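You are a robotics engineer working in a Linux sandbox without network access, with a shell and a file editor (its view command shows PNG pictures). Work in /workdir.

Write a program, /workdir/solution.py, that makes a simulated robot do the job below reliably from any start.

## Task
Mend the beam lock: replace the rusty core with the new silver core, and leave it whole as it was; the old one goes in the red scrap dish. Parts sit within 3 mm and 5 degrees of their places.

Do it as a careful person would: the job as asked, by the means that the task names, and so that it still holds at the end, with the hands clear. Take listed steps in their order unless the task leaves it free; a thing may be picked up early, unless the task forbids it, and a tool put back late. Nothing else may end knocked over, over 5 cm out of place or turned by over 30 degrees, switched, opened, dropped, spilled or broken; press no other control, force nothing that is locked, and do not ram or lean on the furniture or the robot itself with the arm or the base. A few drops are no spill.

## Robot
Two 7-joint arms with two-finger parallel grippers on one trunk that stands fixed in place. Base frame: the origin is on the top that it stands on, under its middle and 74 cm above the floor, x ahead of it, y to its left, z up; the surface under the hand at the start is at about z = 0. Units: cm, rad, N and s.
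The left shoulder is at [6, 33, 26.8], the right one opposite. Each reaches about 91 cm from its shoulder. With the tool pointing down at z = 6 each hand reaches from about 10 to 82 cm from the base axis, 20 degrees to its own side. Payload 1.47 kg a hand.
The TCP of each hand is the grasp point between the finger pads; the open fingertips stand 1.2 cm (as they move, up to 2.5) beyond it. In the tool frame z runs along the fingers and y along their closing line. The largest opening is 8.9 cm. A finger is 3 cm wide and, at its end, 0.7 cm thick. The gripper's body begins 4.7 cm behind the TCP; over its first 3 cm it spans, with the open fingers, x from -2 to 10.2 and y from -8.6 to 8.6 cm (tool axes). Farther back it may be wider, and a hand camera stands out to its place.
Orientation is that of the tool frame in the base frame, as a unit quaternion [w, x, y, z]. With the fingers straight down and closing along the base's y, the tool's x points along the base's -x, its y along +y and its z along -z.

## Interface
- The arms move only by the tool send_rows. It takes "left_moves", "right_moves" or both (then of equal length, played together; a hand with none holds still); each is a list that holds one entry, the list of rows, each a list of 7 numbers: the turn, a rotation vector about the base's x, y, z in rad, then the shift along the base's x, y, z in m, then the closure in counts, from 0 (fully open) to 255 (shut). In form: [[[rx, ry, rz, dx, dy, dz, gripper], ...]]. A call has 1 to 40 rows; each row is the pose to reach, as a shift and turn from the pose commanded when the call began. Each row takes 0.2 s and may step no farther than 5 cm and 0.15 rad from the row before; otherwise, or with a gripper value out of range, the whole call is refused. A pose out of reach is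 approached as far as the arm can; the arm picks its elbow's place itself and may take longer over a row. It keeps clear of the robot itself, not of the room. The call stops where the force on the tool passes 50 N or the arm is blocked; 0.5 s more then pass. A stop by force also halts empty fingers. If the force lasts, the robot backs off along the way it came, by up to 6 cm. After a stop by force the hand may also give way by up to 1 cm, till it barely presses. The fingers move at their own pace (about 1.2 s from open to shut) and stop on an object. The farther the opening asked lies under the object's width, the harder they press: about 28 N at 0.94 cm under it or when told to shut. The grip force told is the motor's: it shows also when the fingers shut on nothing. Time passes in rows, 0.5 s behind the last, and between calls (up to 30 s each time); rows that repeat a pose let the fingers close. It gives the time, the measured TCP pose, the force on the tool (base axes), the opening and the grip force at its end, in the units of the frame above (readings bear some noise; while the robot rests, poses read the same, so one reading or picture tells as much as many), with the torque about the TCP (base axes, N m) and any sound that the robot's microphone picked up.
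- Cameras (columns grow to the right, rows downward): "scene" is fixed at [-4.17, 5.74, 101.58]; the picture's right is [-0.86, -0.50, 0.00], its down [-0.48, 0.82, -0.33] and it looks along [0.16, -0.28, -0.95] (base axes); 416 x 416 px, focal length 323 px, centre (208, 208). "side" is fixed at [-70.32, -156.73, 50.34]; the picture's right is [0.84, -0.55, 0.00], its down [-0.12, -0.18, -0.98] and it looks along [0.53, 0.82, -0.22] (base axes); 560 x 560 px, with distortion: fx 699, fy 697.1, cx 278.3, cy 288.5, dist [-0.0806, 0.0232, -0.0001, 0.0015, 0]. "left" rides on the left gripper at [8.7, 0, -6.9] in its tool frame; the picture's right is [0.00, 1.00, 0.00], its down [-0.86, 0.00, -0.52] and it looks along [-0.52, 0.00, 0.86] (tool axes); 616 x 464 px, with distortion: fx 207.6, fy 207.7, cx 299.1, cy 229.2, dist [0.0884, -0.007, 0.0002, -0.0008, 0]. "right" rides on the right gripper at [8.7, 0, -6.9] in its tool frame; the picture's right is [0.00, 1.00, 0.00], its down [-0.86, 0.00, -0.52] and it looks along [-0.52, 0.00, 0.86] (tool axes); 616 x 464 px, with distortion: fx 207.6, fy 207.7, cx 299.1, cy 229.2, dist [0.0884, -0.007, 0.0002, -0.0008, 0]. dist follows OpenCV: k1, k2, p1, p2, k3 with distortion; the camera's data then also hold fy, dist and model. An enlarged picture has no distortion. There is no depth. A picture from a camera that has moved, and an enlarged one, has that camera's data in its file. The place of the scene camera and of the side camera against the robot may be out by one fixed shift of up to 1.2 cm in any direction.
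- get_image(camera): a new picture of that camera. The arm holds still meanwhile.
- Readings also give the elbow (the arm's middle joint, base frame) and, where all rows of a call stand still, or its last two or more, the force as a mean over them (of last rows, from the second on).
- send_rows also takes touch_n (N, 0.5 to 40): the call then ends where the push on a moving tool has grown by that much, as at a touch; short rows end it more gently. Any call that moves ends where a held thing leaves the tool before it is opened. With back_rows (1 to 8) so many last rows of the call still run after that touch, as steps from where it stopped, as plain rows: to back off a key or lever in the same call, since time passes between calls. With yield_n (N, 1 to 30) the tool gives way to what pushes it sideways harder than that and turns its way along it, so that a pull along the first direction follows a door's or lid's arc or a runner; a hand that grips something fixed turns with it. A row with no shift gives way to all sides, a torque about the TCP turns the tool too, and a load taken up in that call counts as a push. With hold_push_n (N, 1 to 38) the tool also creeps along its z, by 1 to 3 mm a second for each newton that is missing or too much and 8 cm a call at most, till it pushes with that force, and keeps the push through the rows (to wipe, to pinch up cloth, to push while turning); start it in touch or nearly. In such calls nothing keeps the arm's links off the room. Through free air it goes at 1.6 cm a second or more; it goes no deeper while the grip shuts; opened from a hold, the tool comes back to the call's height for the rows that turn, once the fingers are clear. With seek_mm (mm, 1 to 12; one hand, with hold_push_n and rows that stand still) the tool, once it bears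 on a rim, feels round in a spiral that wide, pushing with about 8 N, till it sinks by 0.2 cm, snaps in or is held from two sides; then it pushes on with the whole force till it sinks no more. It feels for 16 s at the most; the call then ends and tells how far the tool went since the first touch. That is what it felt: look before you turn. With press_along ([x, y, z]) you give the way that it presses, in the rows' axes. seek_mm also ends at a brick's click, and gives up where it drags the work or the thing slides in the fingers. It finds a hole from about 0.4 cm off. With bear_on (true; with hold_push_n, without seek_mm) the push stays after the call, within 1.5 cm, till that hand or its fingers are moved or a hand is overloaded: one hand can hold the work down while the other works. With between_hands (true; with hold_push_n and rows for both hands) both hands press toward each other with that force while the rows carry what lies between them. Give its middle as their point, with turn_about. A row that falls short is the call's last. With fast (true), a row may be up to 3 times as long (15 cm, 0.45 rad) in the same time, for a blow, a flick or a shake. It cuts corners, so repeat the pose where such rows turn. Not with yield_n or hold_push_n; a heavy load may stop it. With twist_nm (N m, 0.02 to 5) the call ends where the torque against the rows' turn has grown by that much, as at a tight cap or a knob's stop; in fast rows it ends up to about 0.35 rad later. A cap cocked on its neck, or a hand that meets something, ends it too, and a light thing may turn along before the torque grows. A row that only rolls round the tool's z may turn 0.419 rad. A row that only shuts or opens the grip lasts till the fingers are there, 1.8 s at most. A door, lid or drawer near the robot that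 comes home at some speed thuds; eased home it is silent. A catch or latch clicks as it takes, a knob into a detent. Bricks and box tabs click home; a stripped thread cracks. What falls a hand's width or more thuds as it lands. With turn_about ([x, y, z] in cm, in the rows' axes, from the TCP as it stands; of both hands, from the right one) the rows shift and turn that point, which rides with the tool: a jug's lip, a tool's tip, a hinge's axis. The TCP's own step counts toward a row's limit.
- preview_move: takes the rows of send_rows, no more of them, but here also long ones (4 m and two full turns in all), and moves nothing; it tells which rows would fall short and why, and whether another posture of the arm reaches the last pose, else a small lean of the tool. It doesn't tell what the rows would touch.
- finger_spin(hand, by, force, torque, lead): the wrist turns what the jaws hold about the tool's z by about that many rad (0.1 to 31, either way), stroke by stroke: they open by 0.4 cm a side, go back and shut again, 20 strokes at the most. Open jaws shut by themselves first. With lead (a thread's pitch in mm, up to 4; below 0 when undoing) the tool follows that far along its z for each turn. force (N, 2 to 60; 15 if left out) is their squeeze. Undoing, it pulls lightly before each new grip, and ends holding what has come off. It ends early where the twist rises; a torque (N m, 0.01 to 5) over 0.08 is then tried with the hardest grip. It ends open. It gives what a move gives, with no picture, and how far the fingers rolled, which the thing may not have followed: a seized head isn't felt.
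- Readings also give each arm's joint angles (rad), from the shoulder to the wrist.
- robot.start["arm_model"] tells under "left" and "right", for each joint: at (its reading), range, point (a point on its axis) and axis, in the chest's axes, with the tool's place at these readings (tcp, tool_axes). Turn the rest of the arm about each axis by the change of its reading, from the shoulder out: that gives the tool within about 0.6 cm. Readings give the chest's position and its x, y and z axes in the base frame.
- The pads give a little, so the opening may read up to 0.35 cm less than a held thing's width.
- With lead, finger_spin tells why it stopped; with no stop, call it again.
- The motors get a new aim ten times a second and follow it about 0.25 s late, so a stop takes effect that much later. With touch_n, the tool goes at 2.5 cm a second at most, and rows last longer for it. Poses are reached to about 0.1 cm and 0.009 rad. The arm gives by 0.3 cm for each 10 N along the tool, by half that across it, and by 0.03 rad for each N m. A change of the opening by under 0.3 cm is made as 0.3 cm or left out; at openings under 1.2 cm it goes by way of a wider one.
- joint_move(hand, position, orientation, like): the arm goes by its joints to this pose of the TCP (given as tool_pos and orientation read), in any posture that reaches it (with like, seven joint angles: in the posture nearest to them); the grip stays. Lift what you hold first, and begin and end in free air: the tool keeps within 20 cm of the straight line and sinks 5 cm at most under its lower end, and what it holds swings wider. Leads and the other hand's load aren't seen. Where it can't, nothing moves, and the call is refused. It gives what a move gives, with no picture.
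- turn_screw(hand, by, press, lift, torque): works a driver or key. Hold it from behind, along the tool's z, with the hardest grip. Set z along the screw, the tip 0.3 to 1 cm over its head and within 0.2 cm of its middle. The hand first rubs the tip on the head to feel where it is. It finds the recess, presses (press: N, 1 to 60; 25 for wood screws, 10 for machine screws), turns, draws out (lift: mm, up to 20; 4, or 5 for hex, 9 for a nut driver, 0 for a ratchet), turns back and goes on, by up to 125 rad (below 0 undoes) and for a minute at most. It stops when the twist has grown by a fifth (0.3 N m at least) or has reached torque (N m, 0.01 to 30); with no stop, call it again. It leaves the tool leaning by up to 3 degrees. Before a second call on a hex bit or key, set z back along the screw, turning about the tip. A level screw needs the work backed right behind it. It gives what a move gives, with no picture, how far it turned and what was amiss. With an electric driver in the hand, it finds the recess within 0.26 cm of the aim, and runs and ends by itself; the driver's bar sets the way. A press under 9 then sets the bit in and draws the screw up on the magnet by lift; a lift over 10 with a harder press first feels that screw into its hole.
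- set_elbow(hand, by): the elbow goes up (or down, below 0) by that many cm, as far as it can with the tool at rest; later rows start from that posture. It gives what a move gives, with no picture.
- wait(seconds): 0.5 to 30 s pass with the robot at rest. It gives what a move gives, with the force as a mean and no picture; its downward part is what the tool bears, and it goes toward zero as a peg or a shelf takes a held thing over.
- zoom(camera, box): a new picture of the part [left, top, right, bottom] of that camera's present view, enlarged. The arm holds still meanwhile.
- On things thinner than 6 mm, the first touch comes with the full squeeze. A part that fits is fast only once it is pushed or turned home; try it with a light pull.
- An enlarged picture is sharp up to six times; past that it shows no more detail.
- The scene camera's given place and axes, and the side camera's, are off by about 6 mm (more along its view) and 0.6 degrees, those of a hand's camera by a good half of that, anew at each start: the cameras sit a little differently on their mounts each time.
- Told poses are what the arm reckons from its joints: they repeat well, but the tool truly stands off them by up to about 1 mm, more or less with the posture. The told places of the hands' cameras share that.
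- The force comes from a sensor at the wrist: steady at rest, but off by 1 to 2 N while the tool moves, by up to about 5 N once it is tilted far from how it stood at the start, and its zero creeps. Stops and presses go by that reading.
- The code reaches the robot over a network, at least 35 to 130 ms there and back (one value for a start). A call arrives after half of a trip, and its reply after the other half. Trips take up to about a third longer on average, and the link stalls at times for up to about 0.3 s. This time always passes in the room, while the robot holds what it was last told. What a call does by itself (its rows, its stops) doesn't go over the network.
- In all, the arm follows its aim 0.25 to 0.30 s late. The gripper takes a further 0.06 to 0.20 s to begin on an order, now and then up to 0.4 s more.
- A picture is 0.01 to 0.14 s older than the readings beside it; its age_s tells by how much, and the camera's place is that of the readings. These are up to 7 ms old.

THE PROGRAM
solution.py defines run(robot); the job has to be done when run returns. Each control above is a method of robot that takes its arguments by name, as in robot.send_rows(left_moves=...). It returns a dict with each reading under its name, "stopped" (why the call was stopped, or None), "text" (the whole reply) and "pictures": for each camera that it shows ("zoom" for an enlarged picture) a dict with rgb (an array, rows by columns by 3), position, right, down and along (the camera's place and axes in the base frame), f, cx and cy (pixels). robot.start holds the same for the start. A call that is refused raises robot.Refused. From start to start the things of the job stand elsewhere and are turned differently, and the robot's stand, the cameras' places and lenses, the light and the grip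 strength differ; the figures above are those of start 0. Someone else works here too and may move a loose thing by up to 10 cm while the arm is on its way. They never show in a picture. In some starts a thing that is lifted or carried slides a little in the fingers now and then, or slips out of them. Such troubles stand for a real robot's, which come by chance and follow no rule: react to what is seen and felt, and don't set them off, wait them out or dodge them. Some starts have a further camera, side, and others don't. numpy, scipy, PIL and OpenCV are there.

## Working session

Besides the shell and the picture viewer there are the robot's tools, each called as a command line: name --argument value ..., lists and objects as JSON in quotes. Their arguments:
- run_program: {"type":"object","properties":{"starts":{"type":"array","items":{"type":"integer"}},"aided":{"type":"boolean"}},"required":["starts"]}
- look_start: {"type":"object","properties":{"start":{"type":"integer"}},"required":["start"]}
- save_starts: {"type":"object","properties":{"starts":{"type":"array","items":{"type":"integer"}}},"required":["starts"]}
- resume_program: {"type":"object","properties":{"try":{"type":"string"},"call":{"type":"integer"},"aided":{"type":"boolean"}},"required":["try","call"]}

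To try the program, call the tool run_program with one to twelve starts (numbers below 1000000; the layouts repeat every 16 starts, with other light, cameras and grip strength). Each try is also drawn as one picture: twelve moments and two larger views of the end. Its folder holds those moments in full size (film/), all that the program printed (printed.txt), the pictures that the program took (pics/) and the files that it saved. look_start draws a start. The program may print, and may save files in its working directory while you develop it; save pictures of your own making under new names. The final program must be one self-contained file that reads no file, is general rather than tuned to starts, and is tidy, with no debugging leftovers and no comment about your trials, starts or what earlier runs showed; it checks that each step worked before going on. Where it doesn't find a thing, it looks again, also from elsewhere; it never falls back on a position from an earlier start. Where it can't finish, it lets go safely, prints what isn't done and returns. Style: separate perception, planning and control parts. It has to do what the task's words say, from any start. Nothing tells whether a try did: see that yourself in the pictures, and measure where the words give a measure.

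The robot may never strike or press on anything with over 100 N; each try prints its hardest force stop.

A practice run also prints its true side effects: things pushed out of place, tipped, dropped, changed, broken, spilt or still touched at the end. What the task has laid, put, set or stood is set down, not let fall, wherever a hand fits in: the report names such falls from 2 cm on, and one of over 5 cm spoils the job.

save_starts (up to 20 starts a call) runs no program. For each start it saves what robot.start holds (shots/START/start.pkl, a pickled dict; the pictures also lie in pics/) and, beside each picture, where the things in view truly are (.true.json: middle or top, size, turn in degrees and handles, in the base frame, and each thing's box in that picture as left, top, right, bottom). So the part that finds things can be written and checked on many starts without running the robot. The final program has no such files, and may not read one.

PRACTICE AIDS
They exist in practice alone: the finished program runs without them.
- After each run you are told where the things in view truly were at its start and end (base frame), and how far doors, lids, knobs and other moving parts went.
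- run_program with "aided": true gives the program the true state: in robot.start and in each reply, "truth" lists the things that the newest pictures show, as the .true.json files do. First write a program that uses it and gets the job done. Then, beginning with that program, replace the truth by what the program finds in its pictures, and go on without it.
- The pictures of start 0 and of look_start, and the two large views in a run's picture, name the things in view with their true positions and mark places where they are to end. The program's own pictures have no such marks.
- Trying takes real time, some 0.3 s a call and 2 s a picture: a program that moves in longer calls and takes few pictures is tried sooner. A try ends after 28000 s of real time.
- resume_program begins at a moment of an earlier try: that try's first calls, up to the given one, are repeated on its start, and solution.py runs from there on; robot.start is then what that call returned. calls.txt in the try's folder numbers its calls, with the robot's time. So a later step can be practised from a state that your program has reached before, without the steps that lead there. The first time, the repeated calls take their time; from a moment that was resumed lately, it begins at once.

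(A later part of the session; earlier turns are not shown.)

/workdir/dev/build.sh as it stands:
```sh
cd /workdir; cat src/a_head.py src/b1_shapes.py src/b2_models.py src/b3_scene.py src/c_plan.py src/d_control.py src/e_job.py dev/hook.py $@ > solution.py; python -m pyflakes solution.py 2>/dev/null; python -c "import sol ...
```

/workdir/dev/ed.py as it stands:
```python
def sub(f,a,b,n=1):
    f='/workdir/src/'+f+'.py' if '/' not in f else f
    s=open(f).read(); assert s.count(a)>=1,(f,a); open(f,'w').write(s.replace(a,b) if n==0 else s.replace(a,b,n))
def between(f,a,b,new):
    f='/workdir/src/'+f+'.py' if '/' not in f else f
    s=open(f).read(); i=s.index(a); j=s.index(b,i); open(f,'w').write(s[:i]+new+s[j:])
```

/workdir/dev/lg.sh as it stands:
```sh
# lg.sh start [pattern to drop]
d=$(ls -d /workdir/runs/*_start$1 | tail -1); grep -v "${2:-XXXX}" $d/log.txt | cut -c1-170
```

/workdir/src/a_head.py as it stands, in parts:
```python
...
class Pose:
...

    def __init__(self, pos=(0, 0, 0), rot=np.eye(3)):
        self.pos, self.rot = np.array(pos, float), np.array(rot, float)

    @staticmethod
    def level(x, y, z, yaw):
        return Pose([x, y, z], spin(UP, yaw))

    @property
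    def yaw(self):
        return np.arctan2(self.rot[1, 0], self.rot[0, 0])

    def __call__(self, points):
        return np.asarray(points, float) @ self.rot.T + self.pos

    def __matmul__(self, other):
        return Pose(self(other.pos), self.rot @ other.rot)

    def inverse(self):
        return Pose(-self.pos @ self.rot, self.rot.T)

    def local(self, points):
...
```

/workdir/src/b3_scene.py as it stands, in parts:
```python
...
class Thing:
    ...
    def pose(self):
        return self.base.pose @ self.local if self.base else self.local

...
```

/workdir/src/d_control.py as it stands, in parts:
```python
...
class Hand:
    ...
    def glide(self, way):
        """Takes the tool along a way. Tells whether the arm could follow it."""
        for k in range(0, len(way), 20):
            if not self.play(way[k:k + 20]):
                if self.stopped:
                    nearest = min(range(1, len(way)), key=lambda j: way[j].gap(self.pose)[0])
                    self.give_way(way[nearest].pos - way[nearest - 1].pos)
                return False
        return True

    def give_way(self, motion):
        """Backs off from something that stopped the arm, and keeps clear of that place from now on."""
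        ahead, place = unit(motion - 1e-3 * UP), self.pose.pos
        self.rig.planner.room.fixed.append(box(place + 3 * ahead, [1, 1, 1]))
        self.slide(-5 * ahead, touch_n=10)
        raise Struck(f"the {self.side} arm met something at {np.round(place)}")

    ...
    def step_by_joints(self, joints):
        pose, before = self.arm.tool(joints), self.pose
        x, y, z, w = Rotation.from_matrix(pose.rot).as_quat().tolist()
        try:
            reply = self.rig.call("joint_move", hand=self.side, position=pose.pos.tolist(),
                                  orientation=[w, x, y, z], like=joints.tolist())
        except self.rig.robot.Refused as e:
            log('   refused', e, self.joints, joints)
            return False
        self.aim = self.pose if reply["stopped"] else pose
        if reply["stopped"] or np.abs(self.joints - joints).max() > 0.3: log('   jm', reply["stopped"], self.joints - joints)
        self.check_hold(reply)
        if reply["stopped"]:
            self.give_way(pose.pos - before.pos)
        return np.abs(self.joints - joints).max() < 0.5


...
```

```bash
cd /workdir; for s in 213 214 220 221; do echo == $s; sh dev/lg.sh $s 'glided\|changed by as\|letters\|worth\|discover' | grep -B4 -A3 'STOP\|TROUBLE' | cut -c1-170; done; grep -h -A2 " pick " runs/032*/log.txt | grep -v '^--\|closing' | cut -c1-120
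```

```text
== 213
   slid [ 0.02  0.02 -0.03] [-0.  0. -0.]
   touch [-1.7 -0.1  1.2] 0.9
   press [-1.9 -1.6  5.2] 0.88 
  insert new core 14 0.1 
   STOP 307 send_rows stopped in row 1 (right hand): the force on the tool passed its limit at 50 N (the readings are from after the stop); the commanded pose is now the 
   rows stopped in row 1 (right hand): the force on the tool passed its limit at 50 N (the readings are from after the stop); the commanded pose is now the measured one [
   press [-0.6 -0.5 16. ] 0.79 snap
   [48] locate r beam lock 0.75 err [-0.01  0.03] yaw 0.0 tilt 0.0/0
== 214
   by joints left rusty core [ 1.68 -0.22 -0.32  2.46 -0.09  0.89  1.31] [ 1.19  0.85  0.32  1.09 -0.25  1.23 -0.37] 0.43
   [31] locate l scrap dish 0.93 err [-0.06  0.04] yaw 179.7 tilt 0.0/0
  set down rusty core [ 0.03 -0.05  0.08]
   by joints left None [ 1.18  0.85  0.33  1.07 -0.25  1.26 -0.37] [ 1.29  0.57  0.05  1.42 -0.03  1.15  1.35] 0.81
   STOP 188 joint_move stopped (left hand): the arm was blocked (arm near the other arm); the commanded pose is now the measured one
   jm stopped (left hand): the arm was blocked (arm near the other arm); the commanded pose is now the measured one [ 0.04  0.    0.03 -0.09 -0.    0.07 -0.54]
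  TROUBLE the left arm met something at [ 20. -33.  14.]
   by joints left None [ 1.18  0.85  0.33  1.07 -0.25  1.26 -0.37] [ 1.28  0.54  0.06  1.22 -0.03  1.39  1.35] 0.81
   [36] resolve l rusty core 0.78 err [ 0.02 -0.06 -0.03] yaw -6.0 tilt 0.3/0
   [37] resolve l rusty core 0.78 err [ 0.02 -0.06 -0.03] yaw -6.0 tilt 0.3/0
== 220
   [33] locate r scrap dish 0.88 err [ 0.1  -0.09] yaw -179.4 tilt 0.0/0
fit the new core
   by joints left None [ 2.26  0.4  -2.31  1.75  0.06  1.55  1.03] [ 1.28 -0.23 -0.39  2.73 -0.15  0.63 -0.45] 0.8
   [34] locate l new core 0.07 err [-0.75  9.16 -0.02] yaw -81.5 tilt 80.1/80
  TROUBLE the new core is not where it was
   [37] locate l new core 0.53 err [-0.02  0.03  0.02] yaw -89.9 tilt 80.0/80
  pick left -0.24 [-0.02  0.15] skew -0.0 lean -1.0 2.9 Hold.BODY
   closing [-0.03  0.   -0.01] None
--
   touch [ 0.  -0.4  1.2] 0.86
   press [-0.6 -0.7  6.2] 0.83 
  insert new core 14 0.06 
   press [-0.6  0.2 12.2] 0.64 snap
   STOP 300 send_rows stopped in row 1 (right hand): the force on the tool passed its limit at 50 N (the readings are from after the stop); the commanded pose is now the 
   rows stopped in row 1 (right hand): the force on the tool passed its limit at 50 N (the readings are from after the stop); the commanded pose is now the measured one [
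   [52] locate r beam lock 0.67 err [-0.01 -0.06] yaw 0.2 tilt 0.0/0
   [53] seat r new core 0.73 err [ 0.   -0.07 -0.03] yaw 0.3 tilt 0.5/0
== 221
   slid [ 0.03  0.01 -0.02] [0.   0.01 0.  ]
   touch [ 0.  -0.2  1.2] 0.9
   press [-0.3 -1.8  5.1] 0.88 
  insert new core 14 0.1 
   STOP 310 send_rows stopped in row 1 (right hand): the force on the tool passed its limit at 50 N (the readings are from after the stop); the commanded pose is now the 
   rows stopped in row 1 (right hand): the force on the tool passed its limit at 50 N (the readings are from after the stop); the commanded pose is now the measured one [
   press [-0.1 -2.6 11.6] 0.71 snap
   [55] locate r beam lock 0.79 err [0.02 0.02] yaw -0.2 tilt 0.0/0
--
   press [-0.8  1.7 18.2] 0.92 
   touch [ 0.3 -0.1  0.7] 0.76
   press [-0.7  0.9  5.9] 0.75 
   press [-0.3  1.6 27.3] 0.6 snap
   STOP 382 send_rows stopped in row 1 (left hand): the held thing left the tool; the commanded pose is now the measured one
   rows stopped in row 1 (left hand): the held thing left the tool; the commanded pose is now the measured one []
   [60] locate l beam lock 0.81 err [-0.02  0.05] yaw -0.0 tilt 0.0/0
   [61] seat l plate 0.91 err [-0.06  0.05  0.1 ] yaw -0.1 tilt 1.0/0
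  pick left -0.73 [ 0.88 -0.06] skew 0.97 lean -1.0 4.38 Hold.BODY
   width 3.35
  pick left 0.91 [-0.25  1.51] skew -0.0 lean -1.0 2.2 Hold.END
   width 1.24
  pick left -0.67 [ 0.87 -0.16] skew -0.91 lean -1.0 4.38 Hold.BODY
   width 3.36
  pick left 0.91 [-0.91 -1.24] skew -0.0 lean -1.0 2.2 Hold.END
   width 1.24
  pick right -0.59 [0.65 0.14] skew 0.91 lean -1.0 4.38 Hold.BODY
   width 3.31
  pick right 0.91 [-0.96  1.19] skew 0.0 lean -1.0 2.2 Hold.END
   width 1.25
  pick left -0.86 [-0.08  0.88] skew -0.97 lean -1.0 4.38 Hold.BODY
   width 3.37
  pick left 0.91 [1.49 0.37] skew -0.0 lean -1.0 2.2 Hold.END
   width 1.21
  pick left -0.05 [-0.01  0.15] skew -0.01 lean -1.0 2.89 Hold.BODY
   width 1.86
  pick left 0.91 [ 0.11 -1.52] skew 0.0 lean -1.0 2.2 Hold.END
   width 1.25
  pick left -0.24 [-0.02  0.15] skew -0.0 lean -1.0 2.9 Hold.BODY
   width 1.89
  pick left 0.91 [ 0.21 -1.51] skew 0.0 lean -1.0 2.2 Hold.END
   width 1.24
  pick left -0.52 [0.16 0.42] skew -0.82 lean -1.0 4.28 Hold.BODY
   width 3.33
  pick left 0.91 [-1.43 -0.57] skew -0.0 lean -1.0 2.2 Hold.END
   width 1.22
  pick left 0.6 [-2.01  0.7 ] skew 0.0 lean -1.0 2.2 Hold.END
   width 1.24
```

```bash
cd /workdir; show(){ sed -n "$2p" runs/032_start$1/replies.txt | sed 's/_orientation=\[[^]]*\]//; s/_joint angles=\[[^]]*\]//; s/right_//g; s/left_//g; s/stopped=[^;]*;[^=]*=/STOP /; s/[a-z]* [a-z]* joints allow.*=\[[^]]*\]//' | cut -c1-210; }; show 213 302,310; echo; show 220 293,302; echo; show 221 305,312; grep -c "limit at 50" runs/0[23]*/log.txt | grep -v ":0"
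```

```text
302 send_rows t=430.9 tool_pos=[20.8, 15.15, 10.38] right force=[-1.0, -0.4, 2.4] moment=[0.02, 0.02, 0.01] grip_width=1.49 grip_force=27.8 
303 send_rows t=431.7 tool_pos=[20.8, 15.16, 10.37] right force=[-1.2, -1.3, 4.8] moment=[0.01, 0.03, 0.01] grip_width=1.49 grip_force=28.1 
304 send_rows t=432.5 tool_pos=[20.8, 15.16, 10.37] right force=[-0.8, -0.7, 6.2] moment=[0.01, 0.0, 0.01] grip_width=1.49 grip_force=28.0 
305 send_rows t=433.3 tool_pos=[20.8, 15.16, 10.36] right force=[-1.1, -1.7, 8.3] moment=[0.0, 0.02, 0.0] grip_width=1.49 grip_force=27.9 
306 send_rows t=434.1 tool_pos=[20.82, 15.16, 10.36] right force=[-1.7, -3.4, 8.2] moment=[-0.1, 0.09, 0.01] grip_width=1.49 grip_force=28.0 
307 send_rows t=434.8 STOP [20.83, 15.13, 10.39] right force=[-1.4, -2.3, 9.0] moment=[-0.08, 0.04, 0.0] grip_width=1.49 grip_force=28.4  stops so far=1, the hardest at 50 N stopped in row 1 (right hand)=the fo
308 send_rows t=435.6 tool_pos=[20.84, 15.12, 10.41] right force=[-0.7, -0.3, 3.0] moment=[-0.03, 0.01, 0.01] grip_width=1.49 grip_force=27.5  stops so far=1, the hardest at 50 N
309 send_rows t=436.4 tool_pos=[20.84, 15.13, 10.4] right force=[-1.3, -1.9, 5.5] moment=[-0.05, 0.02, 0.01] grip_width=1.49 grip_force=27.8  stops so far=1, the hardest at 50 N
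310 send_rows t=437.2 tool_pos=[20.83, 15.12, 10.4] right force=[-0.9, -1.5, 7.2] moment=[-0.05, 0.03, 0.01] grip_width=1.49 grip_force=27.9  stops so far=1, the hardest at 50 N

293 send_rows t=442.6 tool_pos=[21.62, -24.76, 10.36] right force=[1.8, -2.2, 0.9] moment=[0.01, -0.06, -0.01] grip_width=1.47 grip_force=28.1 
294 send_rows t=443.4 tool_pos=[21.63, -24.76, 10.34] right force=[0.3, -1.2, 2.9] moment=[0.05, 0.0, 0.0] grip_width=1.47 grip_force=28.0 
295 send_rows t=444.2 tool_pos=[21.65, -24.76, 10.33] right force=[-0.2, -1.5, 5.9] moment=[0.05, 0.02, 0.0] grip_width=1.47 grip_force=27.5 
296 send_rows t=445.0 tool_pos=[21.66, -24.76, 10.32] right force=[-0.8, -1.9, 8.9] moment=[0.02, 0.03, 0.0] grip_width=1.47 grip_force=27.7 
297 send_rows t=445.8 tool_pos=[21.65, -24.81, 10.24] right force=[0.0, -1.1, 9.3] moment=[0.08, 0.1, 0.04] grip_width=1.47 grip_force=28.3  heard=snap
298 send_rows t=446.6 tool_pos=[21.65, -24.81, 10.24] right force=[-0.8, -0.2, 11.7] moment=[0.09, 0.12, 0.05] grip_width=1.47 grip_force=28.0 
299 send_rows t=447.4 tool_pos=[21.65, -24.82, 10.24] right force=[0.5, -0.4, 0.3] moment=[0.08, 0.04, 0.04] grip_width=1.47 grip_force=27.9 
300 send_rows t=448.3 STOP [21.63, -24.83, 10.28] right force=[-0.4, -0.8, 0.3] mean force=[1.16, -1.08, 6.23] moment=[0.1, -0.03, 0.01] grip_width=2.56 grip_force=1.5  stops so far=1, the hardest at 50 N stopp
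301 send_rows t=449.7 tool_pos=[21.66, -24.87, 13.62] right force=[0.0, -0.4, -0.5] moment=[0.04, 0.0, 0.0] grip_width=2.75 grip_force=0.0  stops so far=1, the hardest at 50 N
302 send_rows t=450.7 tool_pos=[21.65, -24.86, 16.71] right force=[0.0, -0.4, 0.0] moment=[0.04, 0.01, -0.01] grip_width=2.75 grip_force=0.0  stops so far=1, the hardest at 50 N

305 send_rows t=475.9 tool_pos=[20.07, 17.55, 10.39] right force=[-0.9, -2.1, 4.4] moment=[0.0, -0.03, 0.02] grip_width=1.5 grip_force=27.8 
306 send_rows t=476.8 tool_pos=[20.06, 17.54, 10.39] right force=[0.1, -1.8, 5.8] moment=[0.02, -0.04, 0.01] grip_width=1.5 grip_force=27.5 
307 send_rows t=477.7 tool_pos=[20.04, 17.54, 10.38] right force=[-0.5, -0.5, 6.2] moment=[0.07, -0.06, 0.01] grip_width=1.5 grip_force=27.8 
308 send_rows t=478.5 tool_pos=[20.05, 17.55, 10.38] right force=[-0.8, -1.7, 8.5] moment=[0.01, -0.01, 0.01] grip_width=1.5 grip_force=28.0 
309 send_rows t=479.3 tool_pos=[20.06, 17.56, 10.37] right force=[-0.9, -2.7, 10.3] moment=[-0.01, 0.02, 0.01] grip_width=1.5 grip_force=27.8 
310 send_rows t=480.4 STOP [20.06, 17.51, 10.32] right force=[0.0, -0.3, 1.1] moment=[0.06, -0.03, -0.01] grip_width=1.5 grip_force=27.4  heard=snap stops so far=1, the hardest at 50 N stopped in row 1 (right h
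311 send_rows t=481.2 tool_pos=[20.06, 17.51, 10.32] right force=[-0.4, -1.0, 2.6] moment=[0.03, -0.07, 0.0] grip_width=1.5 grip_force=27.9  stops so far=1, the hardest at 50 N
312 send_rows t=482.1 tool_pos=[20.06, 17.51, 10.32] right force=[-0.7, -2.2, 4.4] moment=[0.01, -0.05, 0.01] grip_width=1.5 grip_force=28.0  stops so far=1, the hardest at 50 N
runs/031_start195/log.txt:2
runs/032_start213/log.txt:2
runs/032_start220/log.txt:2
runs/032_start221/log.txt:2
```

```bash
cd /workdir; grep -rhoa "hardest at [0-9]* N" runs/*/*.txt | sort | uniq -c; grep -rla "hardest at" runs/*/*.txt | cut -d/ -f2 | uniq | tr '\n' ' '; for d in runs/0{2[4-9],3?}_*; do [ -f $d/log.txt ] && echo -n "$(basename $d) " && grep -a -B6 "insert new core" $d/log.txt | grep -a "hold" | tail -1 | cut -c1-90; grep -a -A8 "insert new core" $d/log.txt 2>/dev/null| grep -a "press\|seat" | cut -c1-70 | tr '\n' '|'; echo; done 2>/dev/null | grep -v '^$' | paste - - | grep core | cut -c1-260
```

```text
    739 hardest at 50 N
031_start195 032_start213 032_start220 032_start221 024_start176    [41] hold l new core 0.71 err [0.01 0.03 0.03] yaw -0.1 tilt 0.3/0	   press [-0.5  0.8  6. ] 0.74 snap|   [43] seat l new core 0.79 err [0.03 0.08 0.05] yaw -0.0 tilt 0.1/0|  seated 0.01 0.01 snap|
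024_start180    [41] hold r new core 0.67 err [ 0.   -0.06  0.02] yaw -0.6 tilt 0.3/1	   press [-0.9 -2.7  6.5] 0.72 snap|   [43] seat r new core 0.76 err [-0.01 -0.05  0.03] yaw 0.0 tilt 0.2/|  seated 0.08 0.01 snap|
024_start189    [52] hold r new core 0.7 err [-0.02 -0.01  0.03] yaw -0.8 tilt 0.4/0	   press [-0.4 -2.9 10.3] 0.72 snap|   [54] seat r new core 0.8 err [0.02 0.04 0.  ] yaw -0.7 tilt 0.2/0|  seated 0.03 0.01 snap|
027_start192    [50] hold l new core 0.71 err [-0.04  0.04  0.07] yaw 0.3 tilt 0.3/1	   press [-1.   2.2 11.2] 0.77 snap|   [52] seat l new core 0.75 err [-0.04 -0.02  0.03] yaw -0.0 tilt 0.3|  seated 0.09 0.01 snap|
027_start207    [38] hold r new core 0.61 err [ 0.07 -0.05 -0.  ] yaw -179.9 tilt 0.2/1	   press [-0.1 -2.6  9.2] 0.77 snap|   [40] seat r new core 0.69 err [ 0.   -0.09 -0.01] yaw 180.0 tilt 0.|  seated 0.07 0.0 snap|
028_start193 	028_start194    [40] hold r new core 0.73 err [0.05 0.02 0.05] yaw -0.2 tilt 0.1/1
   press [-0.9 -1.3 11.9] 0.72 snap|   [42] seat r new core 0.76 err [ 0.03 -0.05  0.08] yaw -0.2 tilt 0.5|  seated 0.04 0.01 snap|	028_start195    [40] hold l new core 0.64 err [0.19 0.01 0.17] yaw -179.6 tilt 0.0/0
   press [-0.4  1.9  9. ] 0.88 snap|   [42] seat l new core 0.75 err [ 0.06 -0.04 -0.01] yaw -179.5 tilt 0|  seated 0.01 0.0 snap|	028_start196 
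028_start197    [48] hold r new core 0.7 err [-0.1   0.02  0.04] yaw -0.3 tilt 0.3/0	   press [ 0.1 -1.6  7.7] 0.75 snap|   [50] seat r new core 0.81 err [-0.09 -0.02 -0.02] yaw 0.4 tilt 0.1/|  seated 0.04 0.01 snap|
031_start195    [44] hold r new core 0.73 err [0.03 0.04 0.03] yaw 178.9 tilt 0.8/1	   press [-1.7  0.1 11.9] 0.73 snap|   [46] seat r new core 0.74 err [-0.02  0.02  0.02] yaw 179.8 tilt 0.|  seated 0.02 0.01 snap|
031_start199 	031_start200    [56] hold l new core 0.71 err [-0.02 -0.06  0.  ] yaw 179.7 tilt 0.0/1
   press [-0.9  2.3 12.8] 0.74 snap|   [58] seat l new core 0.77 err [-0.   -0.04  0.03] yaw 179.7 tilt 0.|  seated 0.06 0.01 snap|	031_start201    [43] hold l new core 0.69 err [0.11 0.03 0.17] yaw 0.4 tilt 0.1/0
   press [ 0.   2.2 11.9] 0.86 snap|   [45] seat l new core 0.73 err [0.03 0.01 0.  ] yaw -0.4 tilt 0.5/0|  seated 0.02 0.01 snap|	032_start213    [47] hold r new core 0.65 err [-0.03  0.08 -0.08] yaw -0.3 tilt 0.3/1
   press [-0.6 -0.5 16. ] 0.79 snap|   [49] seat r new core 0.78 err [0.01 0.02 0.01] yaw 0.2 tilt 0.3/0|  seated 0.03 0.01 snap|	032_start214    [46] hold r new core 0.6 err [ 0.02  0.02 -0.05] yaw 179.8 tilt 0.2/1
   press [-1.8 -4.  13.6] 0.73 snap|   [48] seat r new core 0.75 err [ 0.02  0.05 -0.06] yaw -179.9 tilt 0|  seated 0.01 0.01 snap|	032_start216    [42] hold l new core 0.72 err [-0.01  0.13  0.12] yaw -179.8 tilt 0.1/0
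   press [-1.   2.6 12.6] 0.8 snap|   [44] seat l new core 0.71 err [-0.04  0.08 -0.05] yaw -179.7 tilt 0|  seated 0.04 0.01 snap|	032_start218    [47] hold r new core 0.67 err [-0.08  0.05 -0.06] yaw 179.3 tilt 0.3/2
   press [-1.1 -1.3 11.7] 0.69 snap|   [49] seat r new core 0.75 err [-0.09 -0.   -0.01] yaw -180.0 tilt 0|  seated 0.08 0.01 snap|	032_start219    [47] hold r new core 0.67 err [ 0.02 -0.05  0.08] yaw -179.9 tilt 0.3/1
   press [ 1.5 -1.9 11.9] 0.78 snap|   [49] seat r new core 0.72 err [ 0.03 -0.07  0.04] yaw 179.5 tilt 0.|  seated 0.05 0.0 snap|	032_start220    [51] hold r new core 0.61 err [ 0.03 -0.07 -0.12] yaw 0.1 tilt 0.3/1
   press [-0.6  0.2 12.2] 0.64 snap|   [53] seat r new core 0.73 err [ 0.   -0.07 -0.03] yaw 0.3 tilt 0.5/|  seated 0.05 0.01 snap|	032_start221    [54] hold r new core 0.65 err [ 0.02 -0.03 -0.03] yaw -1.2 tilt 0.1/1
   press [-0.1 -2.6 11.6] 0.71 snap|   [56] seat r new core 0.81 err [-0.    0.01  0.02] yaw -0.4 tilt 0.2|  seated 0.05 0.01 snap|	032_start222    [38] hold r new core 0.69 err [ 0.01 -0.   -0.01] yaw -179.5 tilt 0.2/1
   press [ 0.8 -1.1 12.4] 0.76 snap|   [40] seat r new core 0.74 err [-0.02 -0.03  0.03] yaw 179.9 tilt 0.|  seated 0.07 0.01 snap|	
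```

```bash
cd /workdir/dev; grep -rhoa "stopped[^=]*=[^;]*" ../runs/0[23]*/replies.txt | sed 's/row [0-9]*/row N/; s/left\|right//g; s/ t=.*//' | cut -c1-150 | sort | uniq -c | sort -rn | grep "stopped=" | head -20; python - <<'E'
from ed import *
sub('d_control','''        if reply["stopped"]:
            self.give_way(pose.pos - before.pos)
        return np.abs(self.joints - joints).max() < 0.5''','''        if self.met_something:
            self.give_way(pose.pos - before.pos)
        return not self.stopped and np.abs(self.joints - joints).max() < 0.5''')
sub('d_control','''        self.aim = self.pose if reply["stopped"] else pose
''','''        self.aim, self.stopped = self.pose if reply["stopped"] else pose, reply["stopped"]
''')
sub('d_control','''                if self.stopped:
                    nearest''','''                if self.met_something:
                    nearest''')
sub('d_control','''    def give_way(self''','''    @property
    def met_something(self):
        """Whether the last move was stopped by a thing, and not by the robot's care for itself."""
        return bool(self.stopped) and " near " not in self.stopped

    def give_way(self''')
E
cd ..; sh dev/build.sh dev/drop2.py
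```

```text
    235 stopped=stopped in row N ( hand): the force on the tool changed by as much as was asked
     18 stopped=stopped in row N ( hand): the held thing  the tool
      4 stopped=stopped in row N ( hand): the force on the tool passed its limit at 50 N (the readings are from after the stop)
      1 stopped=stopped ( hand): the held thing  the tool
      1 stopped=stopped ( hand): the arm was blocked (arm near the other arm)
```

run_program --starts '[224,225,226,227,228,229,230,231,232,233,234,235]' --aided true

```text
start 224: the program ran to its end; ended at 995 s after 778 calls; force stops 0; side effects: none; picture: runs/033_start224/film.png
truly, at the start (base frame, cm): carrier beam middle [23.3, -23.7, 4.2], turned -94.0 degrees; new silver core middle [19.4, 15.7, 0.9], turned 140.0 degrees; retaining plate middle [23.3, -23.7, 8.1], turned -94.0 degrees; ring pin middle [26.1, -23.9, 8.5], turned -94.0 degrees; blue key middle [23.3, -23.7, 8.8], turned -94.0 degrees; rusty core middle [23.3, -23.7, 6.9], turned -94.0 degrees; scrap dish top [15.0, -55.0, 0.4], turned -97.0 degrees; beam lock leaflet middle [45.4, -29.0, 13.3], turned -102.0 degrees; red scrap dish middle [15.0, -55.0, 1.5], turned -97.0 degrees; core stand middle [19.2, 6.6, 1.2], turned -100.0 degrees
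truly, at the end (base frame, cm): carrier beam middle [23.3, -23.7, 4.2], turned -94.0 degrees; new silver core middle [23.3, -23.7, 6.9], turned 87.0 degrees; retaining plate middle [23.3, -23.7, 8.1], turned -94.0 degrees; ring pin middle [26.1, -23.8, 8.5], turned 87.0 degrees; blue key middle [23.3, -23.7, 8.8], turned -94.0 degrees; rusty core middle [14.9, -55.0, 2.0], turned 170.0 degrees; scrap dish top [15.0, -55.0, 0.4], turned -97.0 degrees; beam lock leaflet middle [45.4, -29.0, 13.3], turned -102.0 degrees
The new core is in the lock, the lock is whole again, and the rusty core is in the scrap dish.
  TROUBLE the scrap dish isn't seen
  TROUBLE the scrap dish isn't seen
  TROUBLE the scrap dish isn't seen
  TROUBLE the new core left the fingers
  TROUBLE the ring pin left the fingers
  TROUBLE the ring pin left the fingers
 cpu 75

start 225: the program ran to its end; ended at 793 s after 598 calls; force stops 0; side effects: none; picture: runs/033_start225/film.png
truly, at the start (base frame, cm): carrier beam middle [20.5, 17.7, 4.2], turned -96.0 degrees; new silver core middle [25.8, 54.3, 0.9], turned -13.0 degrees; retaining plate middle [20.5, 17.7, 8.1], turned -96.0 degrees; ring pin middle [23.3, 17.4, 8.5], turned -96.0 degrees; blue key middle [20.5, 17.7, 8.8], turned -96.0 degrees; rusty core middle [20.5, 17.7, 6.9], turned -96.0 degrees; scrap dish top [12.8, -15.1, 0.4], turned -87.0 degrees; beam lock leaflet middle [41.9, 21.6, 13.3], turned -83.0 degrees; core stand middle [19.8, 46.5, 1.2], turned -88.0 degrees; red scrap dish middle [12.8, -15.1, 1.5], turned -87.0 degrees
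truly, at the end (base frame, cm): carrier beam middle [20.5, 17.7, 4.2], turned -96.0 degrees; new silver core middle [20.5, 17.7, 6.9], turned 84.0 degrees; retaining plate middle [20.5, 17.7, 8.1], turned -95.0 degrees; ring pin middle [23.2, 17.5, 8.5], turned 85.0 degrees; blue key middle [20.5, 17.8, 8.8], turned -96.0 degrees; rusty core middle [12.8, -15.2, 2.0], turned 87.0 degrees; scrap dish top [12.8, -15.1, 0.4], turned -87.0 degrees; beam lock leaflet middle [41.9, 21.6, 13.3], turned -83.0 degrees; green t-shirt middle [31.3, -44.7, 4.1], its own corners (two of the hem, then the upper outer ends) [[44.4, -44.8, 0.3], [29.7, -47.1, 0.2], [41.0, -34.2, 0.1], [39.8, -51.4, 0.1]], the middle of its top edge [18.3, -42.1, 0.8], 13% lying open
The new core is in the lock, the lock is whole again, and the rusty core is in the scrap dish.
  TROUBLE the plate left the fingers
  TROUBLE the plate left the fingers
  TROUBLE the ring pin left the fingers
  TROUBLE the ring pin left the fingers
 cpu 92

start 226: the program ran to its end; ended at 707 s after 533 calls; force stops 0; side effects: none; picture: runs/033_start226/film.png
truly, at the start (base frame, cm): carrier beam middle [21.2, -21.9, 4.2], turned -89.0 degrees; new silver core middle [20.0, 16.1, 0.8], turned 22.0 degrees; retaining plate middle [21.2, -21.9, 8.1], turned -89.0 degrees; ring pin middle [24.0, -21.8, 8.5], turned -89.0 degrees; blue key middle [21.2, -21.9, 8.8], turned -89.0 degrees; rusty core middle [21.2, -21.9, 6.9], turned -89.0 degrees; scrap dish top [18.3, -55.3, 0.4], turned -96.0 degrees; beam lock leaflet middle [44.5, -24.3, 13.3], turned -94.0 degrees; core stand middle [18.6, 7.4, 1.2], turned -81.0 degrees; red scrap dish middle [18.3, -55.3, 1.5], turned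 -96.0 degrees
truly, at the end (base frame, cm): carrier beam middle [21.2, -21.8, 4.2], turned -89.0 degrees; new silver core middle [21.2, -21.8, 6.9], turned 91.0 degrees; retaining plate middle [21.2, -21.8, 8.1], turned -89.0 degrees; ring pin middle [24.0, -21.8, 8.5], turned -89.0 degrees; blue key middle [21.2, -21.8, 8.8], turned -90.0 degrees; rusty core middle [18.2, -55.3, 2.0], turned 170.0 degrees; scrap dish top [18.3, -55.3, 0.4], turned -96.0 degrees; beam lock leaflet middle [44.5, -24.3, 13.3], turned -94.0 degrees
The new core is in the lock, the lock is whole again, and the rusty core is in the scrap dish.
  TROUBLE the plate left the fingers
  TROUBLE the rusty core left the fingers
 cpu 59

start 227: the program ran to its end; ended at 738 s after 549 calls; force stops 0; side effects: none; picture: runs/033_start227/film.png
truly, at the start (base frame, cm): carrier beam middle [23.5, -13.8, 4.2], turned -81.0 degrees; new silver core middle [26.4, 28.1, 0.9], turned -83.0 degrees; retaining plate middle [23.5, -13.8, 8.1], turned -81.0 degrees; ring pin middle [26.3, -13.4, 8.5], turned -81.0 degrees; blue key middle [23.5, -13.8, 8.8], turned -81.0 degrees; scrap dish top [17.3, -47.2, 0.4], turned -112.0 degrees; beam lock leaflet middle [43.8, -11.5, 13.3], turned -88.0 degrees; green t-shirt middle [31.3, -74.7, 4.1], its own corners (two of the hem, then the upper outer ends) [[44.4, -74.8, 0.3], [29.7, -77.1, 0.2], [41.0, -64.2, 0.1], [39.8, -81.4, 0.1]], the middle of its top edge [18.3, -72.1, 0.8], 13% lying open; red scrap dish middle [17.3, -47.2, 1.5], turned -112.0 degrees; core stand middle [20.5, 18.2, 1.2], turned -114.0 degrees
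truly, at the end (base frame, cm): carrier beam middle [23.5, -13.7, 4.2], turned -81.0 degrees; new silver core middle [23.5, -13.7, 6.9], turned 98.0 degrees; retaining plate middle [23.5, -13.7, 8.1], turned -82.0 degrees; ring pin middle [26.2, -13.3, 8.5], turned -82.0 degrees; blue key middle [23.5, -13.8, 8.8], turned -81.0 degrees; rusty core middle [17.0, -45.3, 1.2], turned -163.0 degrees; scrap dish top [17.3, -47.1, 0.4], turned -112.0 degrees; beam lock leaflet middle [43.8, -11.5, 13.3], turned -88.0 degrees
The new core is in the lock, the lock is whole again, and the rusty core is in the scrap dish.
  TROUBLE the ring pin left the fingers
  TROUBLE the rusty core left the fingers
  TROUBLE the new core left the fingers
 cpu 68

start 228: the program ran to its end; ended at 4042 s after 3425 calls; force stops 0; side effects: none; picture: runs/033_start228/film.png
truly, at the start (base frame, cm): carrier beam middle [13.6, -2.7, 4.2], turned -84.0 degrees; new silver core middle [24.5, 26.8, 1.8], turned -15.0 degrees; retaining plate middle [13.6, -2.7, 8.1], turned -84.0 degrees; ring pin middle [16.4, -2.5, 8.5], turned -84.0 degrees; blue key middle [13.6, -2.7, 8.8], turned -84.0 degrees; scrap dish top [18.8, -36.3, 0.4], turned -77.0 degrees; beam lock leaflet middle [43.6, -1.8, 13.3], turned -75.0 degrees
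truly, at the end (base frame, cm): carrier beam middle [13.6, -2.7, 4.2], turned -84.0 degrees; new silver core middle [13.6, -2.7, 6.9], turned -84.0 degrees; retaining plate middle [13.6, -2.7, 8.1], turned -84.0 degrees; ring pin middle [23.8, -0.7, 0.4], turned 120.0 degrees; blue key middle [25.7, -9.7, 0.3], turned -158.0 degrees; rusty core middle [18.7, -36.3, 2.0], turned -161.0 degrees; scrap dish top [18.8, -36.3, 0.4], turned -77.0 degrees
truly, parts that move: brown carton back bottom flap turns from 90 (shut) to 0 (open) degrees: 0 at the start, 0 to 0 on the way, 0 at the end; brown carton right bottom flap turns from 90 (shut) to 0 (open) degrees: -0 at the start, -0 to -0 on the way, -0 at the end; brown carton front bottom flap turns from 90 (shut) to 0 (open) degrees: 0 at the start, 0 to 0 on the way, 0 at the end; brown carton left bottom flap turns from 90 (shut) to 0 (open) degrees: 0 at the start, 0 to 0 on the way, 0 at the end
Stopped because the ring pin doesn't find its hole. Not done: fit the ring pin; fit the key; take the hands away.
  TROUBLE the key left the fingers
  TROUBLE the new core left the fingers
  TROUBLE the ring pin doesn't find its hole
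  TROUBLE the ring pin doesn't find its hole
  TROUBLE the ring pin doesn't find its hole
  TROUBLE the ring pin doesn't find its hole
  TROUBLE the ring pin doesn't find its hole
  TROUBLE the ring pin doesn't find its hole
  TROUBLE the ring pin doesn't find its hole
  TROUBLE the ring pin doesn't find its hole
  TROUBLE the ring pin doesn't find its hole
  TROUBLE the ring pin doesn't find its hole
  TROUBLE the ring pin doesn't find its hole
  TROUBLE the ring pin doesn't cpu 120

start 229: the program ran to its end; ended at 811 s after 574 calls; force stops 0; side effects: none; picture: runs/033_start229/film.png
truly, at the start (base frame, cm): carrier beam middle [20.7, 15.1, 4.2], turned -97.0 degrees; new silver core middle [24.1, 49.7, 0.8], turned 11.0 degrees; retaining plate middle [20.7, 15.1, 8.1], turned -97.0 degrees; ring pin middle [23.5, 14.7, 8.5], turned -97.0 degrees; blue key middle [20.7, 15.1, 8.8], turned -97.0 degrees; rusty core middle [20.7, 15.1, 6.9], turned -97.0 degrees; scrap dish top [21.5, -17.4, 0.4], turned -59.0 degrees; beam lock leaflet middle [44.9, 20.6, 13.3], turned -91.0 degrees; core stand middle [17.6, 49.3, 1.2], turned -95.0 degrees
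truly, at the end (base frame, cm): carrier beam middle [20.7, 15.1, 4.2], turned -97.0 degrees; new silver core middle [20.7, 15.1, 6.9], turned 82.0 degrees; retaining plate middle [20.7, 15.1, 8.1], turned -97.0 degrees; ring pin middle [23.5, 14.7, 8.5], turned -97.0 degrees; blue key middle [20.7, 15.1, 8.8], turned -96.0 degrees; rusty core middle [21.6, -17.5, 2.0], turned -155.0 degrees; scrap dish top [21.5, -17.4, 0.4], turned -59.0 degrees; beam lock leaflet middle [44.9, 20.6, 13.3], turned -91.0 degrees; green t-shirt middle [31.3, -44.7, 4.1], its own corners (two of the hem, then the upper outer ends) [[44.4, -44.8, 0.3], [29.7, -47.1, 0.2], [40.9, -34.2, 0.1], [39.8, -51.4, 0.1]], the middle of its top edge [18.2, -42.1, 0.8], 13% lying open
The new core is in the lock, the lock is whole again, and the rusty core is in the scrap dish.
  TROUBLE the rusty core left the fingers
  TROUBLE the new core left the fingers
  TROUBLE the plate left the fingers
  TROUBLE the ring pin left the fingers
  TROUBLE the ring pin left the fingers
 cpu 75

start 230: the program ran to its end; ended at 3825 s after 2388 calls; force stops 0; side effects: none; picture: runs/033_start230/film.png
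truly, at the start (base frame, cm): carrier beam middle [14.5, -4.4, 4.2], turned -96.0 degrees; new silver core middle [28.3, 28.3, 0.8], turned -41.0 degrees; retaining plate middle [14.5, -4.4, 8.1], turned -96.0 degrees; ring pin middle [17.3, -4.7, 8.5], turned -96.0 degrees; blue key middle [14.5, -4.4, 8.8], turned -96.0 degrees; scrap dish top [18.4, -35.0, 0.4], turned -100.0 degrees; beam lock leaflet middle [42.6, -7.1, 13.3], turned -93.0 degrees; red scrap dish middle [18.4, -35.0, 1.5], turned -100.0 degrees; core stand middle [21.4, 27.9, 1.2], turned -99.0 degrees; green t-shirt middle [31.3, -64.7, 4.1], its own corners (two of the hem, then the upper outer ends) [[44.4, -64.8, 0.3], [29.7, -67.1, 0.2], [40.9, -54.2, 0.1], [39.8, -71.4, 0.1]], the middle of its top edge [18.2, -62.1, 0.8], 13% lying open
truly, at the end (base frame, cm): carrier beam middle [14.5, -4.4, 4.2], turned -96.0 degrees; new silver core middle [13.1, -3.5, 9.3], turned -37.0 degrees; retaining plate middle [14.5, -4.4, 8.1], turned -97.0 degrees; ring pin middle [17.3, -4.7, 8.5], turned -95.0 degrees; blue key middle [14.5, -4.4, 8.8], turned -95.0 degrees; rusty core middle [14.5, -4.4, 6.9], turned -95.0 degrees; scrap dish top [18.4, -35.0, 0.4], turned -100.0 degrees; beam lock leaflet middle [43.3, -7.4, 13.3], turned -94.0 degrees
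The new core is in the lock, the lock is whole again, and the rusty core is in the scrap dish.
  TROUBLE the new core left the fingers
  TROUBLE the new core left the fingers
  TROUBLE the new core left the fingers
  TROUBLE the new core isn't seen
  TROUBLE the new core isn't seen
  TROUBLE the right arm finds no way to [41.  7. 17.]
  TROUBLE the new core isn't seen
  TROUBLE the new core isn't seen
  TROUBLE the new core isn't seen
  TROUBLE the new core isn't seen
  TROUBLE the plate isn't home
 cpu 1347

start 231: the program ran to its end; ended at 878 s after 599 calls; force stops 0; side effects: none; picture: runs/033_start231/film.png
truly, at the start (base frame, cm): carrier beam middle [23.0, -14.8, 4.2], turned -90.0 degrees; new silver core middle [19.4, 20.5, 1.8], turned -18.0 degrees; retaining plate middle [23.0, -14.8, 8.1], turned -90.0 degrees; ring pin middle [25.8, -14.8, 8.5], turned -90.0 degrees; blue key middle [23.0, -14.8, 8.8], turned -90.0 degrees; rusty core middle [23.0, -14.8, 6.9], turned -90.0 degrees; scrap dish top [17.1, -46.2, 0.4], turned -80.0 degrees; beam lock leaflet middle [45.7, -17.7, 13.3], turned -94.0 degrees; red scrap dish middle [17.1, -46.2, 1.5], turned -80.0 degrees; green t-shirt middle [31.3, -74.7, 4.1], its own corners (two of the hem, then the upper outer ends) [[44.4, -74.8, 0.3], [29.7, -77.1, 0.2], [40.9, -64.2, 0.1], [39.8, -81.4, 0.1]], the middle of its top edge [18.2, -72.1, 0.8], 13% lying open; core stand middle [17.3, 14.6, 1.2], turned -86.0 degrees
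truly, at the end (base frame, cm): carrier beam middle [22.9, -14.7, 4.2], turned -90.0 degrees; new silver core middle [22.9, -14.7, 6.9], turned 90.0 degrees; retaining plate middle [22.9, -14.7, 8.1], turned -90.0 degrees; ring pin middle [25.7, -14.7, 8.5], turned 89.0 degrees; blue key middle [22.9, -14.6, 8.8], turned -91.0 degrees; rusty core middle [17.0, -46.3, 2.0], turned 100.0 degrees; scrap dish top [17.1, -46.2, 0.4], turned -80.0 degrees; beam lock leaflet middle [45.7, -17.7, 13.3], turned -94.0 degrees
The new core is in the lock, the lock is whole again, and the rusty core is in the scrap dish.
  TROUBLE the key left the fingers
  TROUBLE the new core left the fingers
  TROUBLE the new core left the fingers
  TROUBLE the ring pin left the fingers
 cpu 86

start 232: the program ran to its end; ended at 673 s after 515 calls; force stops 0; side effects: none; picture: runs/033_start232/film.png
truly, at the start (base frame, cm): carrier beam middle [24.5, -13.6, 4.2], turned -88.0 degrees; new silver core middle [26.2, 21.5, 0.9], turned 129.0 degrees; retaining plate middle [24.5, -13.6, 8.1], turned -88.0 degrees; ring pin middle [27.3, -13.5, 8.5], turned -88.0 degrees; blue key middle [24.5, -13.6, 8.8], turned -88.0 degrees; rusty core middle [24.5, -13.6, 6.9], turned -88.0 degrees; scrap dish top [20.0, -44.1, 0.4], turned -98.0 degrees; beam lock leaflet middle [45.5, -9.2, 13.3], turned -88.0 degrees; green t-shirt middle [31.3, -74.7, 4.1], its own corners (two of the hem, then the upper outer ends) [[44.4, -74.8, 0.3], [29.7, -77.1, 0.2], [40.9, -64.2, 0.1], [39.8, -81.4, 0.1]], the middle of its top edge [18.2, -72.1, 0.8], 13% lying open; red scrap dish middle [20.0, -44.1, 1.5], turned -98.0 degrees; core stand middle [20.5, 16.1, 1.2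], turned -77.0 degrees
truly, at the end (base frame, cm): carrier beam middle [24.5, -13.6, 4.2], turned -88.0 degrees; new silver core middle [24.5, -13.6, 6.9], turned 92.0 degrees; retaining plate middle [24.5, -13.6, 8.1], turned -88.0 degrees; ring pin middle [27.3, -13.5, 8.5], turned -89.0 degrees; blue key middle [24.5, -13.7, 8.8], turned -88.0 degrees; rusty core middle [20.0, -44.2, 2.0], turned 173.0 degrees; scrap dish top [20.0, -44.1, 0.4], turned -98.0 degrees; beam lock leaflet middle [45.8, -9.6, 13.3], turned -89.0 degrees
The new core is in the lock, the lock is whole again, and the rusty core is in the scrap dish.
  TROUBLE the ring pin left the fingers
  TROUBLE the rusty core left the fingers
  TROUBLE the rusty core left the fingers
  TROUBLE the new core left the fingers
 cpu 54

start 233: the program ran to its end; ended at 677 s after 502 calls; force stops 0; side effects: none; picture: runs/033_start233/film.png
truly, at the start (base frame, cm): carrier beam middle [16.5, -4.7, 4.2], turned -90.0 degrees; new silver core middle [18.1, 36.3, 0.9], turned -94.0 degrees; retaining plate middle [16.5, -4.7, 8.1], turned -90.0 degrees; ring pin middle [19.3, -4.7, 8.5], turned -90.0 degrees; blue key middle [16.5, -4.7, 8.8], turned -90.0 degrees; rusty core middle [16.5, -4.7, 6.9], turned -90.0 degrees; scrap dish top [20.6, -33.5, 0.4], turned -96.0 degrees; beam lock leaflet middle [41.4, 1.0, 13.3], turned -91.0 degrees; red scrap dish middle [20.6, -33.5, 1.5], turned -96.0 degrees; core stand middle [20.4, 26.1, 1.2], turned -70.0 degrees
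truly, at the end (base frame, cm): carrier beam middle [16.5, -4.6, 4.2], turned -90.0 degrees; new silver core middle [16.5, -4.6, 6.9], turned 91.0 degrees; retaining plate middle [16.5, -4.6, 8.1], turned -90.0 degrees; ring pin middle [19.3, -4.6, 8.5], turned -89.0 degrees; blue key middle [16.5, -4.7, 8.8], turned -91.0 degrees; rusty core middle [21.8, -31.5, 2.0], turned -5.0 degrees; scrap dish top [20.6, -33.5, 0.4], turned -96.0 degrees
The new core is in the lock, the lock is whole again, and the rusty core is in the scrap dish.
  TROUBLE the ring pin left the fingers
  TROUBLE the plate left the fingers
 cpu 55

start 234: the program ran to its end; ended at 962 s after 713 calls; force stops 0; side effects: none; picture: runs/033_start234/film.png
truly, at the start (base frame, cm): carrier beam middle [22.2, 16.9, 4.2], turned -95.0 degrees; new silver core middle [18.6, 56.1, 0.8], turned 100.0 degrees; retaining plate middle [22.2, 16.9, 8.1], turned -95.0 degrees; ring pin middle [25.0, 16.7, 8.5], turned -95.0 degrees; blue key middle [22.2, 16.9, 8.8], turned -95.0 degrees; scrap dish top [13.2, -16.5, 0.4], turned -75.0 degrees; beam lock leaflet middle [43.7, 11.4, 13.3], turned -96.0 degrees; core stand middle [19.3, 48.6, 1.2], turned -83.0 degrees
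truly, at the end (base frame, cm): carrier beam middle [22.2, 16.9, 4.2], turned -95.0 degrees; new silver core middle [22.2, 16.9, 6.9], turned 85.0 degrees; retaining plate middle [22.2, 16.9, 8.1], turned -95.0 degrees; ring pin middle [25.0, 16.7, 8.5], turned -95.0 degrees; blue key middle [22.2, 16.9, 8.8], turned -96.0 degrees; rusty core middle [13.2, -16.5, 2.0], turned -171.0 degrees; scrap dish top [13.2, -16.5, 0.4], turned -75.0 degrees; beam lock leaflet middle [43.7, 11.4, 13.3], turned -96.0 degrees; green t-shirt middle [31.3, -44.7, 4.1], its own corners (two of the hem, then the upper outer ends) [[44.4, -44.8, 0.3], [29.7, -47.1, 0.2], [40.9, -34.2, 0.1], [39.8, -51.4, 0.1]], the middle of its top edge [18.2, -42.1, 0.8], 13% lying open
The new core is in the lock, the lock is whole again, and the rusty core is in the scrap dish.
  TROUBLE the ring pin left the fingers
  TROUBLE the new core left the fingers
  TROUBLE the new core left the fingers
 cpu 86

start 235: the program ran to its end; ended at 437 s after 295 calls; force stops 0; side effects: old core was dropped, not set down; picture: runs/033_start235/film.png
truly, at the start (base frame, cm): carrier beam middle [20.9, -23.7, 4.2], turned -85.0 degrees; new silver core middle [24.2, 8.0, 1.8], turned -86.0 degrees; retaining plate middle [20.9, -23.7, 8.1], turned -85.0 degrees; ring pin middle [23.7, -23.4, 8.5], turned -85.0 degrees; blue key middle [20.9, -23.7, 8.8], turned -85.0 degrees; scrap dish top [12.8, -56.4, 0.4], turned -119.0 degrees; beam lock leaflet middle [45.8, -27.0, 13.3], turned -78.0 degrees; core stand middle [20.7, 8.7, 1.2], turned -97.0 degrees; red scrap dish middle [12.8, -56.4, 1.5], turned -119.0 degrees
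truly, at the end (base frame, cm): carrier beam middle [20.9, -23.6, 4.2], turned -85.0 degrees; new silver core middle [24.2, 8.0, 1.8], turned -86.0 degrees; retaining plate middle [33.9, 0.3, 0.4], turned -85.0 degrees; ring pin middle [23.3, 4.8, 3.2], turned -97.0 degrees; blue key middle [18.4, 5.5, 3.5], turned -97.0 degrees; rusty core middle [12.5, -42.3, 0.9], turned 52.0 degrees; scrap dish top [12.8, -56.4, 0.4], turned -119.0 degrees; beam lock leaflet middle [45.8, -27.0, 13.3], turned -78.0 degrees
Stopped because no hand gets at the rusty core. Not done: put the rusty core in the scrap dish; fit the new core; fit the plate; fit the ring pin; fit the key; take the hands away.
  TROUBLE the key left the fingers
  TROUBLE the ring pin left the fingers
  TROUBLE the rusty core left the fingers
  TROUBLE the right arm finds no way to [ 13. -42.   3.]
  TROUBLE the right arm finds no way to [ 11. -42.   3.]
  TROUBLE no hand gets at the rusty core
  TROUBLE no hand gets at the rusty core
  TROUBLE no hand gets at the rusty core
  TROUBLE no hand gets at the rusty core
  TROUBLE no hand gets at the rusty core
  TROUBLE no hand gets at the rusty core
  TROUBLE no hand gets at the rusty core
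  TROUBLE no hand gets at the rusty core
  TROUBLE no hand gets at the rusty core
 cpu 71
```

```bash
cd /workdir; sh dev/lg.sh 230 'glided\|changed by as\|letters\|worth\|by joints\|discover\|resolve . new core 0 \|resolve . new core 0\.[0-4]' | sed -n '/fit the new core/,/fit the plate/p' | cut -c1-130 | head -70
```

```text
fit the new core
   [39] locate l new core 0.65 err [-0.07  0.04  0.04] yaw -173.3 tilt 81.9/81
  pick left -0.67 [ 0.87 -0.16] skew -0.91 lean -1.0 4.38 Hold.BODY
   closing [-0.01 -0.01 -0.05] None
   width 3.35
DROP new core [29.07, 28.17, 6.58]
   rows left the tool []
  TROUBLE the new core left the fingers
   [45] locate l new core 0.56 err [-0.1   0.03  0.01] yaw 174.0 tilt 81.5/81
  pick left 0.91 [-1.43 -0.55] skew -0.0 lean -1.0 2.2 Hold.END
   closing [-0.03 -0.04 -0.02] None
   width 1.24
   STOP 245 send_rows stopped in row 13 (left hand): the held thing left the tool; the commanded pose is now the measured one
   rows stopped in row 13 (left hand): the held thing left the tool; the commanded pose is now the measured one []
  TROUBLE the new core left the fingers
   [60] locate l new core 0.76 err [-0.07  0.02  0.06] yaw -5.2 tilt 81.2/81
  pick left -0.46 [-0.22 -0.03] skew -0.97 lean -1.0 4.38 Hold.BODY
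   closing [-0.07  0.02 -0.05] None
   width 3.35
  bare 0.0 61
  set down new core [-0.01 -0.05  0.11]
   [64] locate l new core 0.67 err [0.06 0.2  0.12] yaw -5.6 tilt 81.9/81
  pick left 0.91 [0.31 1.5 ] skew 0.0 lean -1.0 2.2 Hold.END
   closing [-0.04 -0.   -0.05] None
   width 1.24
   [65] offer r new core 0.75 err [ 0.02 -0.09 -0.01] yaw 0.3 tilt 48.0/48
  both [ 2.2  0.1 -1.2] [-0.2 -0.4  0.4]
   [66] hold r new core 0.72 err [ 0.02 -0.21  0.05] yaw 0.2 tilt 48.2/48
   slid [-0.   -0.01 -0.  ] [ 0. -0.  0.]
   STOP 343 send_rows stopped in row 5 (right hand): the held thing left the tool; the commanded pose is now the measured one
   rows stopped in row 5 (right hand): the held thing left the tool; the commanded pose is now the measured one []
  TROUBLE the new core left the fingers
  TROUBLE the new core isn't seen
  TROUBLE the new core isn't seen
  TROUBLE the right arm finds no way to [41.  7. 17.]
  TROUBLE the new core isn't seen
   [478] resolve l new core 0.51 err [ -6.49 -22.33   0.44] yaw 51.7 tilt 0.7/87
   [479] resolve l new core 0.51 err [ -6.49 -22.33   0.44] yaw 51.7 tilt 0.7/87
  TROUBLE the new core isn't seen
  TROUBLE the new core isn't seen
  TROUBLE the new core isn't seen
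   [733] resolve l new core 0.58 err [ -6.48 -22.28   0.51] yaw -157.4 tilt 0.5/87
   [734] resolve l new core 0.58 err [ -6.48 -22.28   0.51] yaw -157.4 tilt 0.5/87
   [735] locate r new core 0.85 err [ -6.54 -22.38   0.7 ] yaw -166.5 tilt 0.3/87
   closing [-0.04  0.01  0.03] None
   width 1.48
  pulled new core right [-0.2 -0.2 -0.2] 
   refused it found no way there; nothing moved [ 1.7  -0.13 -1.22  2.46 -1.42 -0.46  0.17] [ 1.61 -0.32 -0.86  2.52 -0.95 -0.01  
   [736] locate r beam lock 0.72 err [ 0.03 -0.01] yaw -0.4 tilt 0.0/0
   [737] hold r new core 0.7 err [-11.59   6.46  12.  ] yaw -152.8 tilt 0.7/87
   slid [ 0.03 -0.    0.15] [0.   0.01 0.76]
   touch [ 0.4 -0.1  1. ] 0.99
   press [ 0.1 -0.8  5.2] 0.98 
  insert new core 14 0.16 
   press [-1.1 -3.3 16.6] 0.75 snap
   [738] locate r beam lock 0.79 err [ 0.03 -0.01] yaw -0.3 tilt 0.0/0
   [739] seat r new core 0.8 err [-11.64   6.5    5.6 ] yaw -107.4 tilt 0.5/87
  seated 0.08 0.03 snap
fit the plate
```

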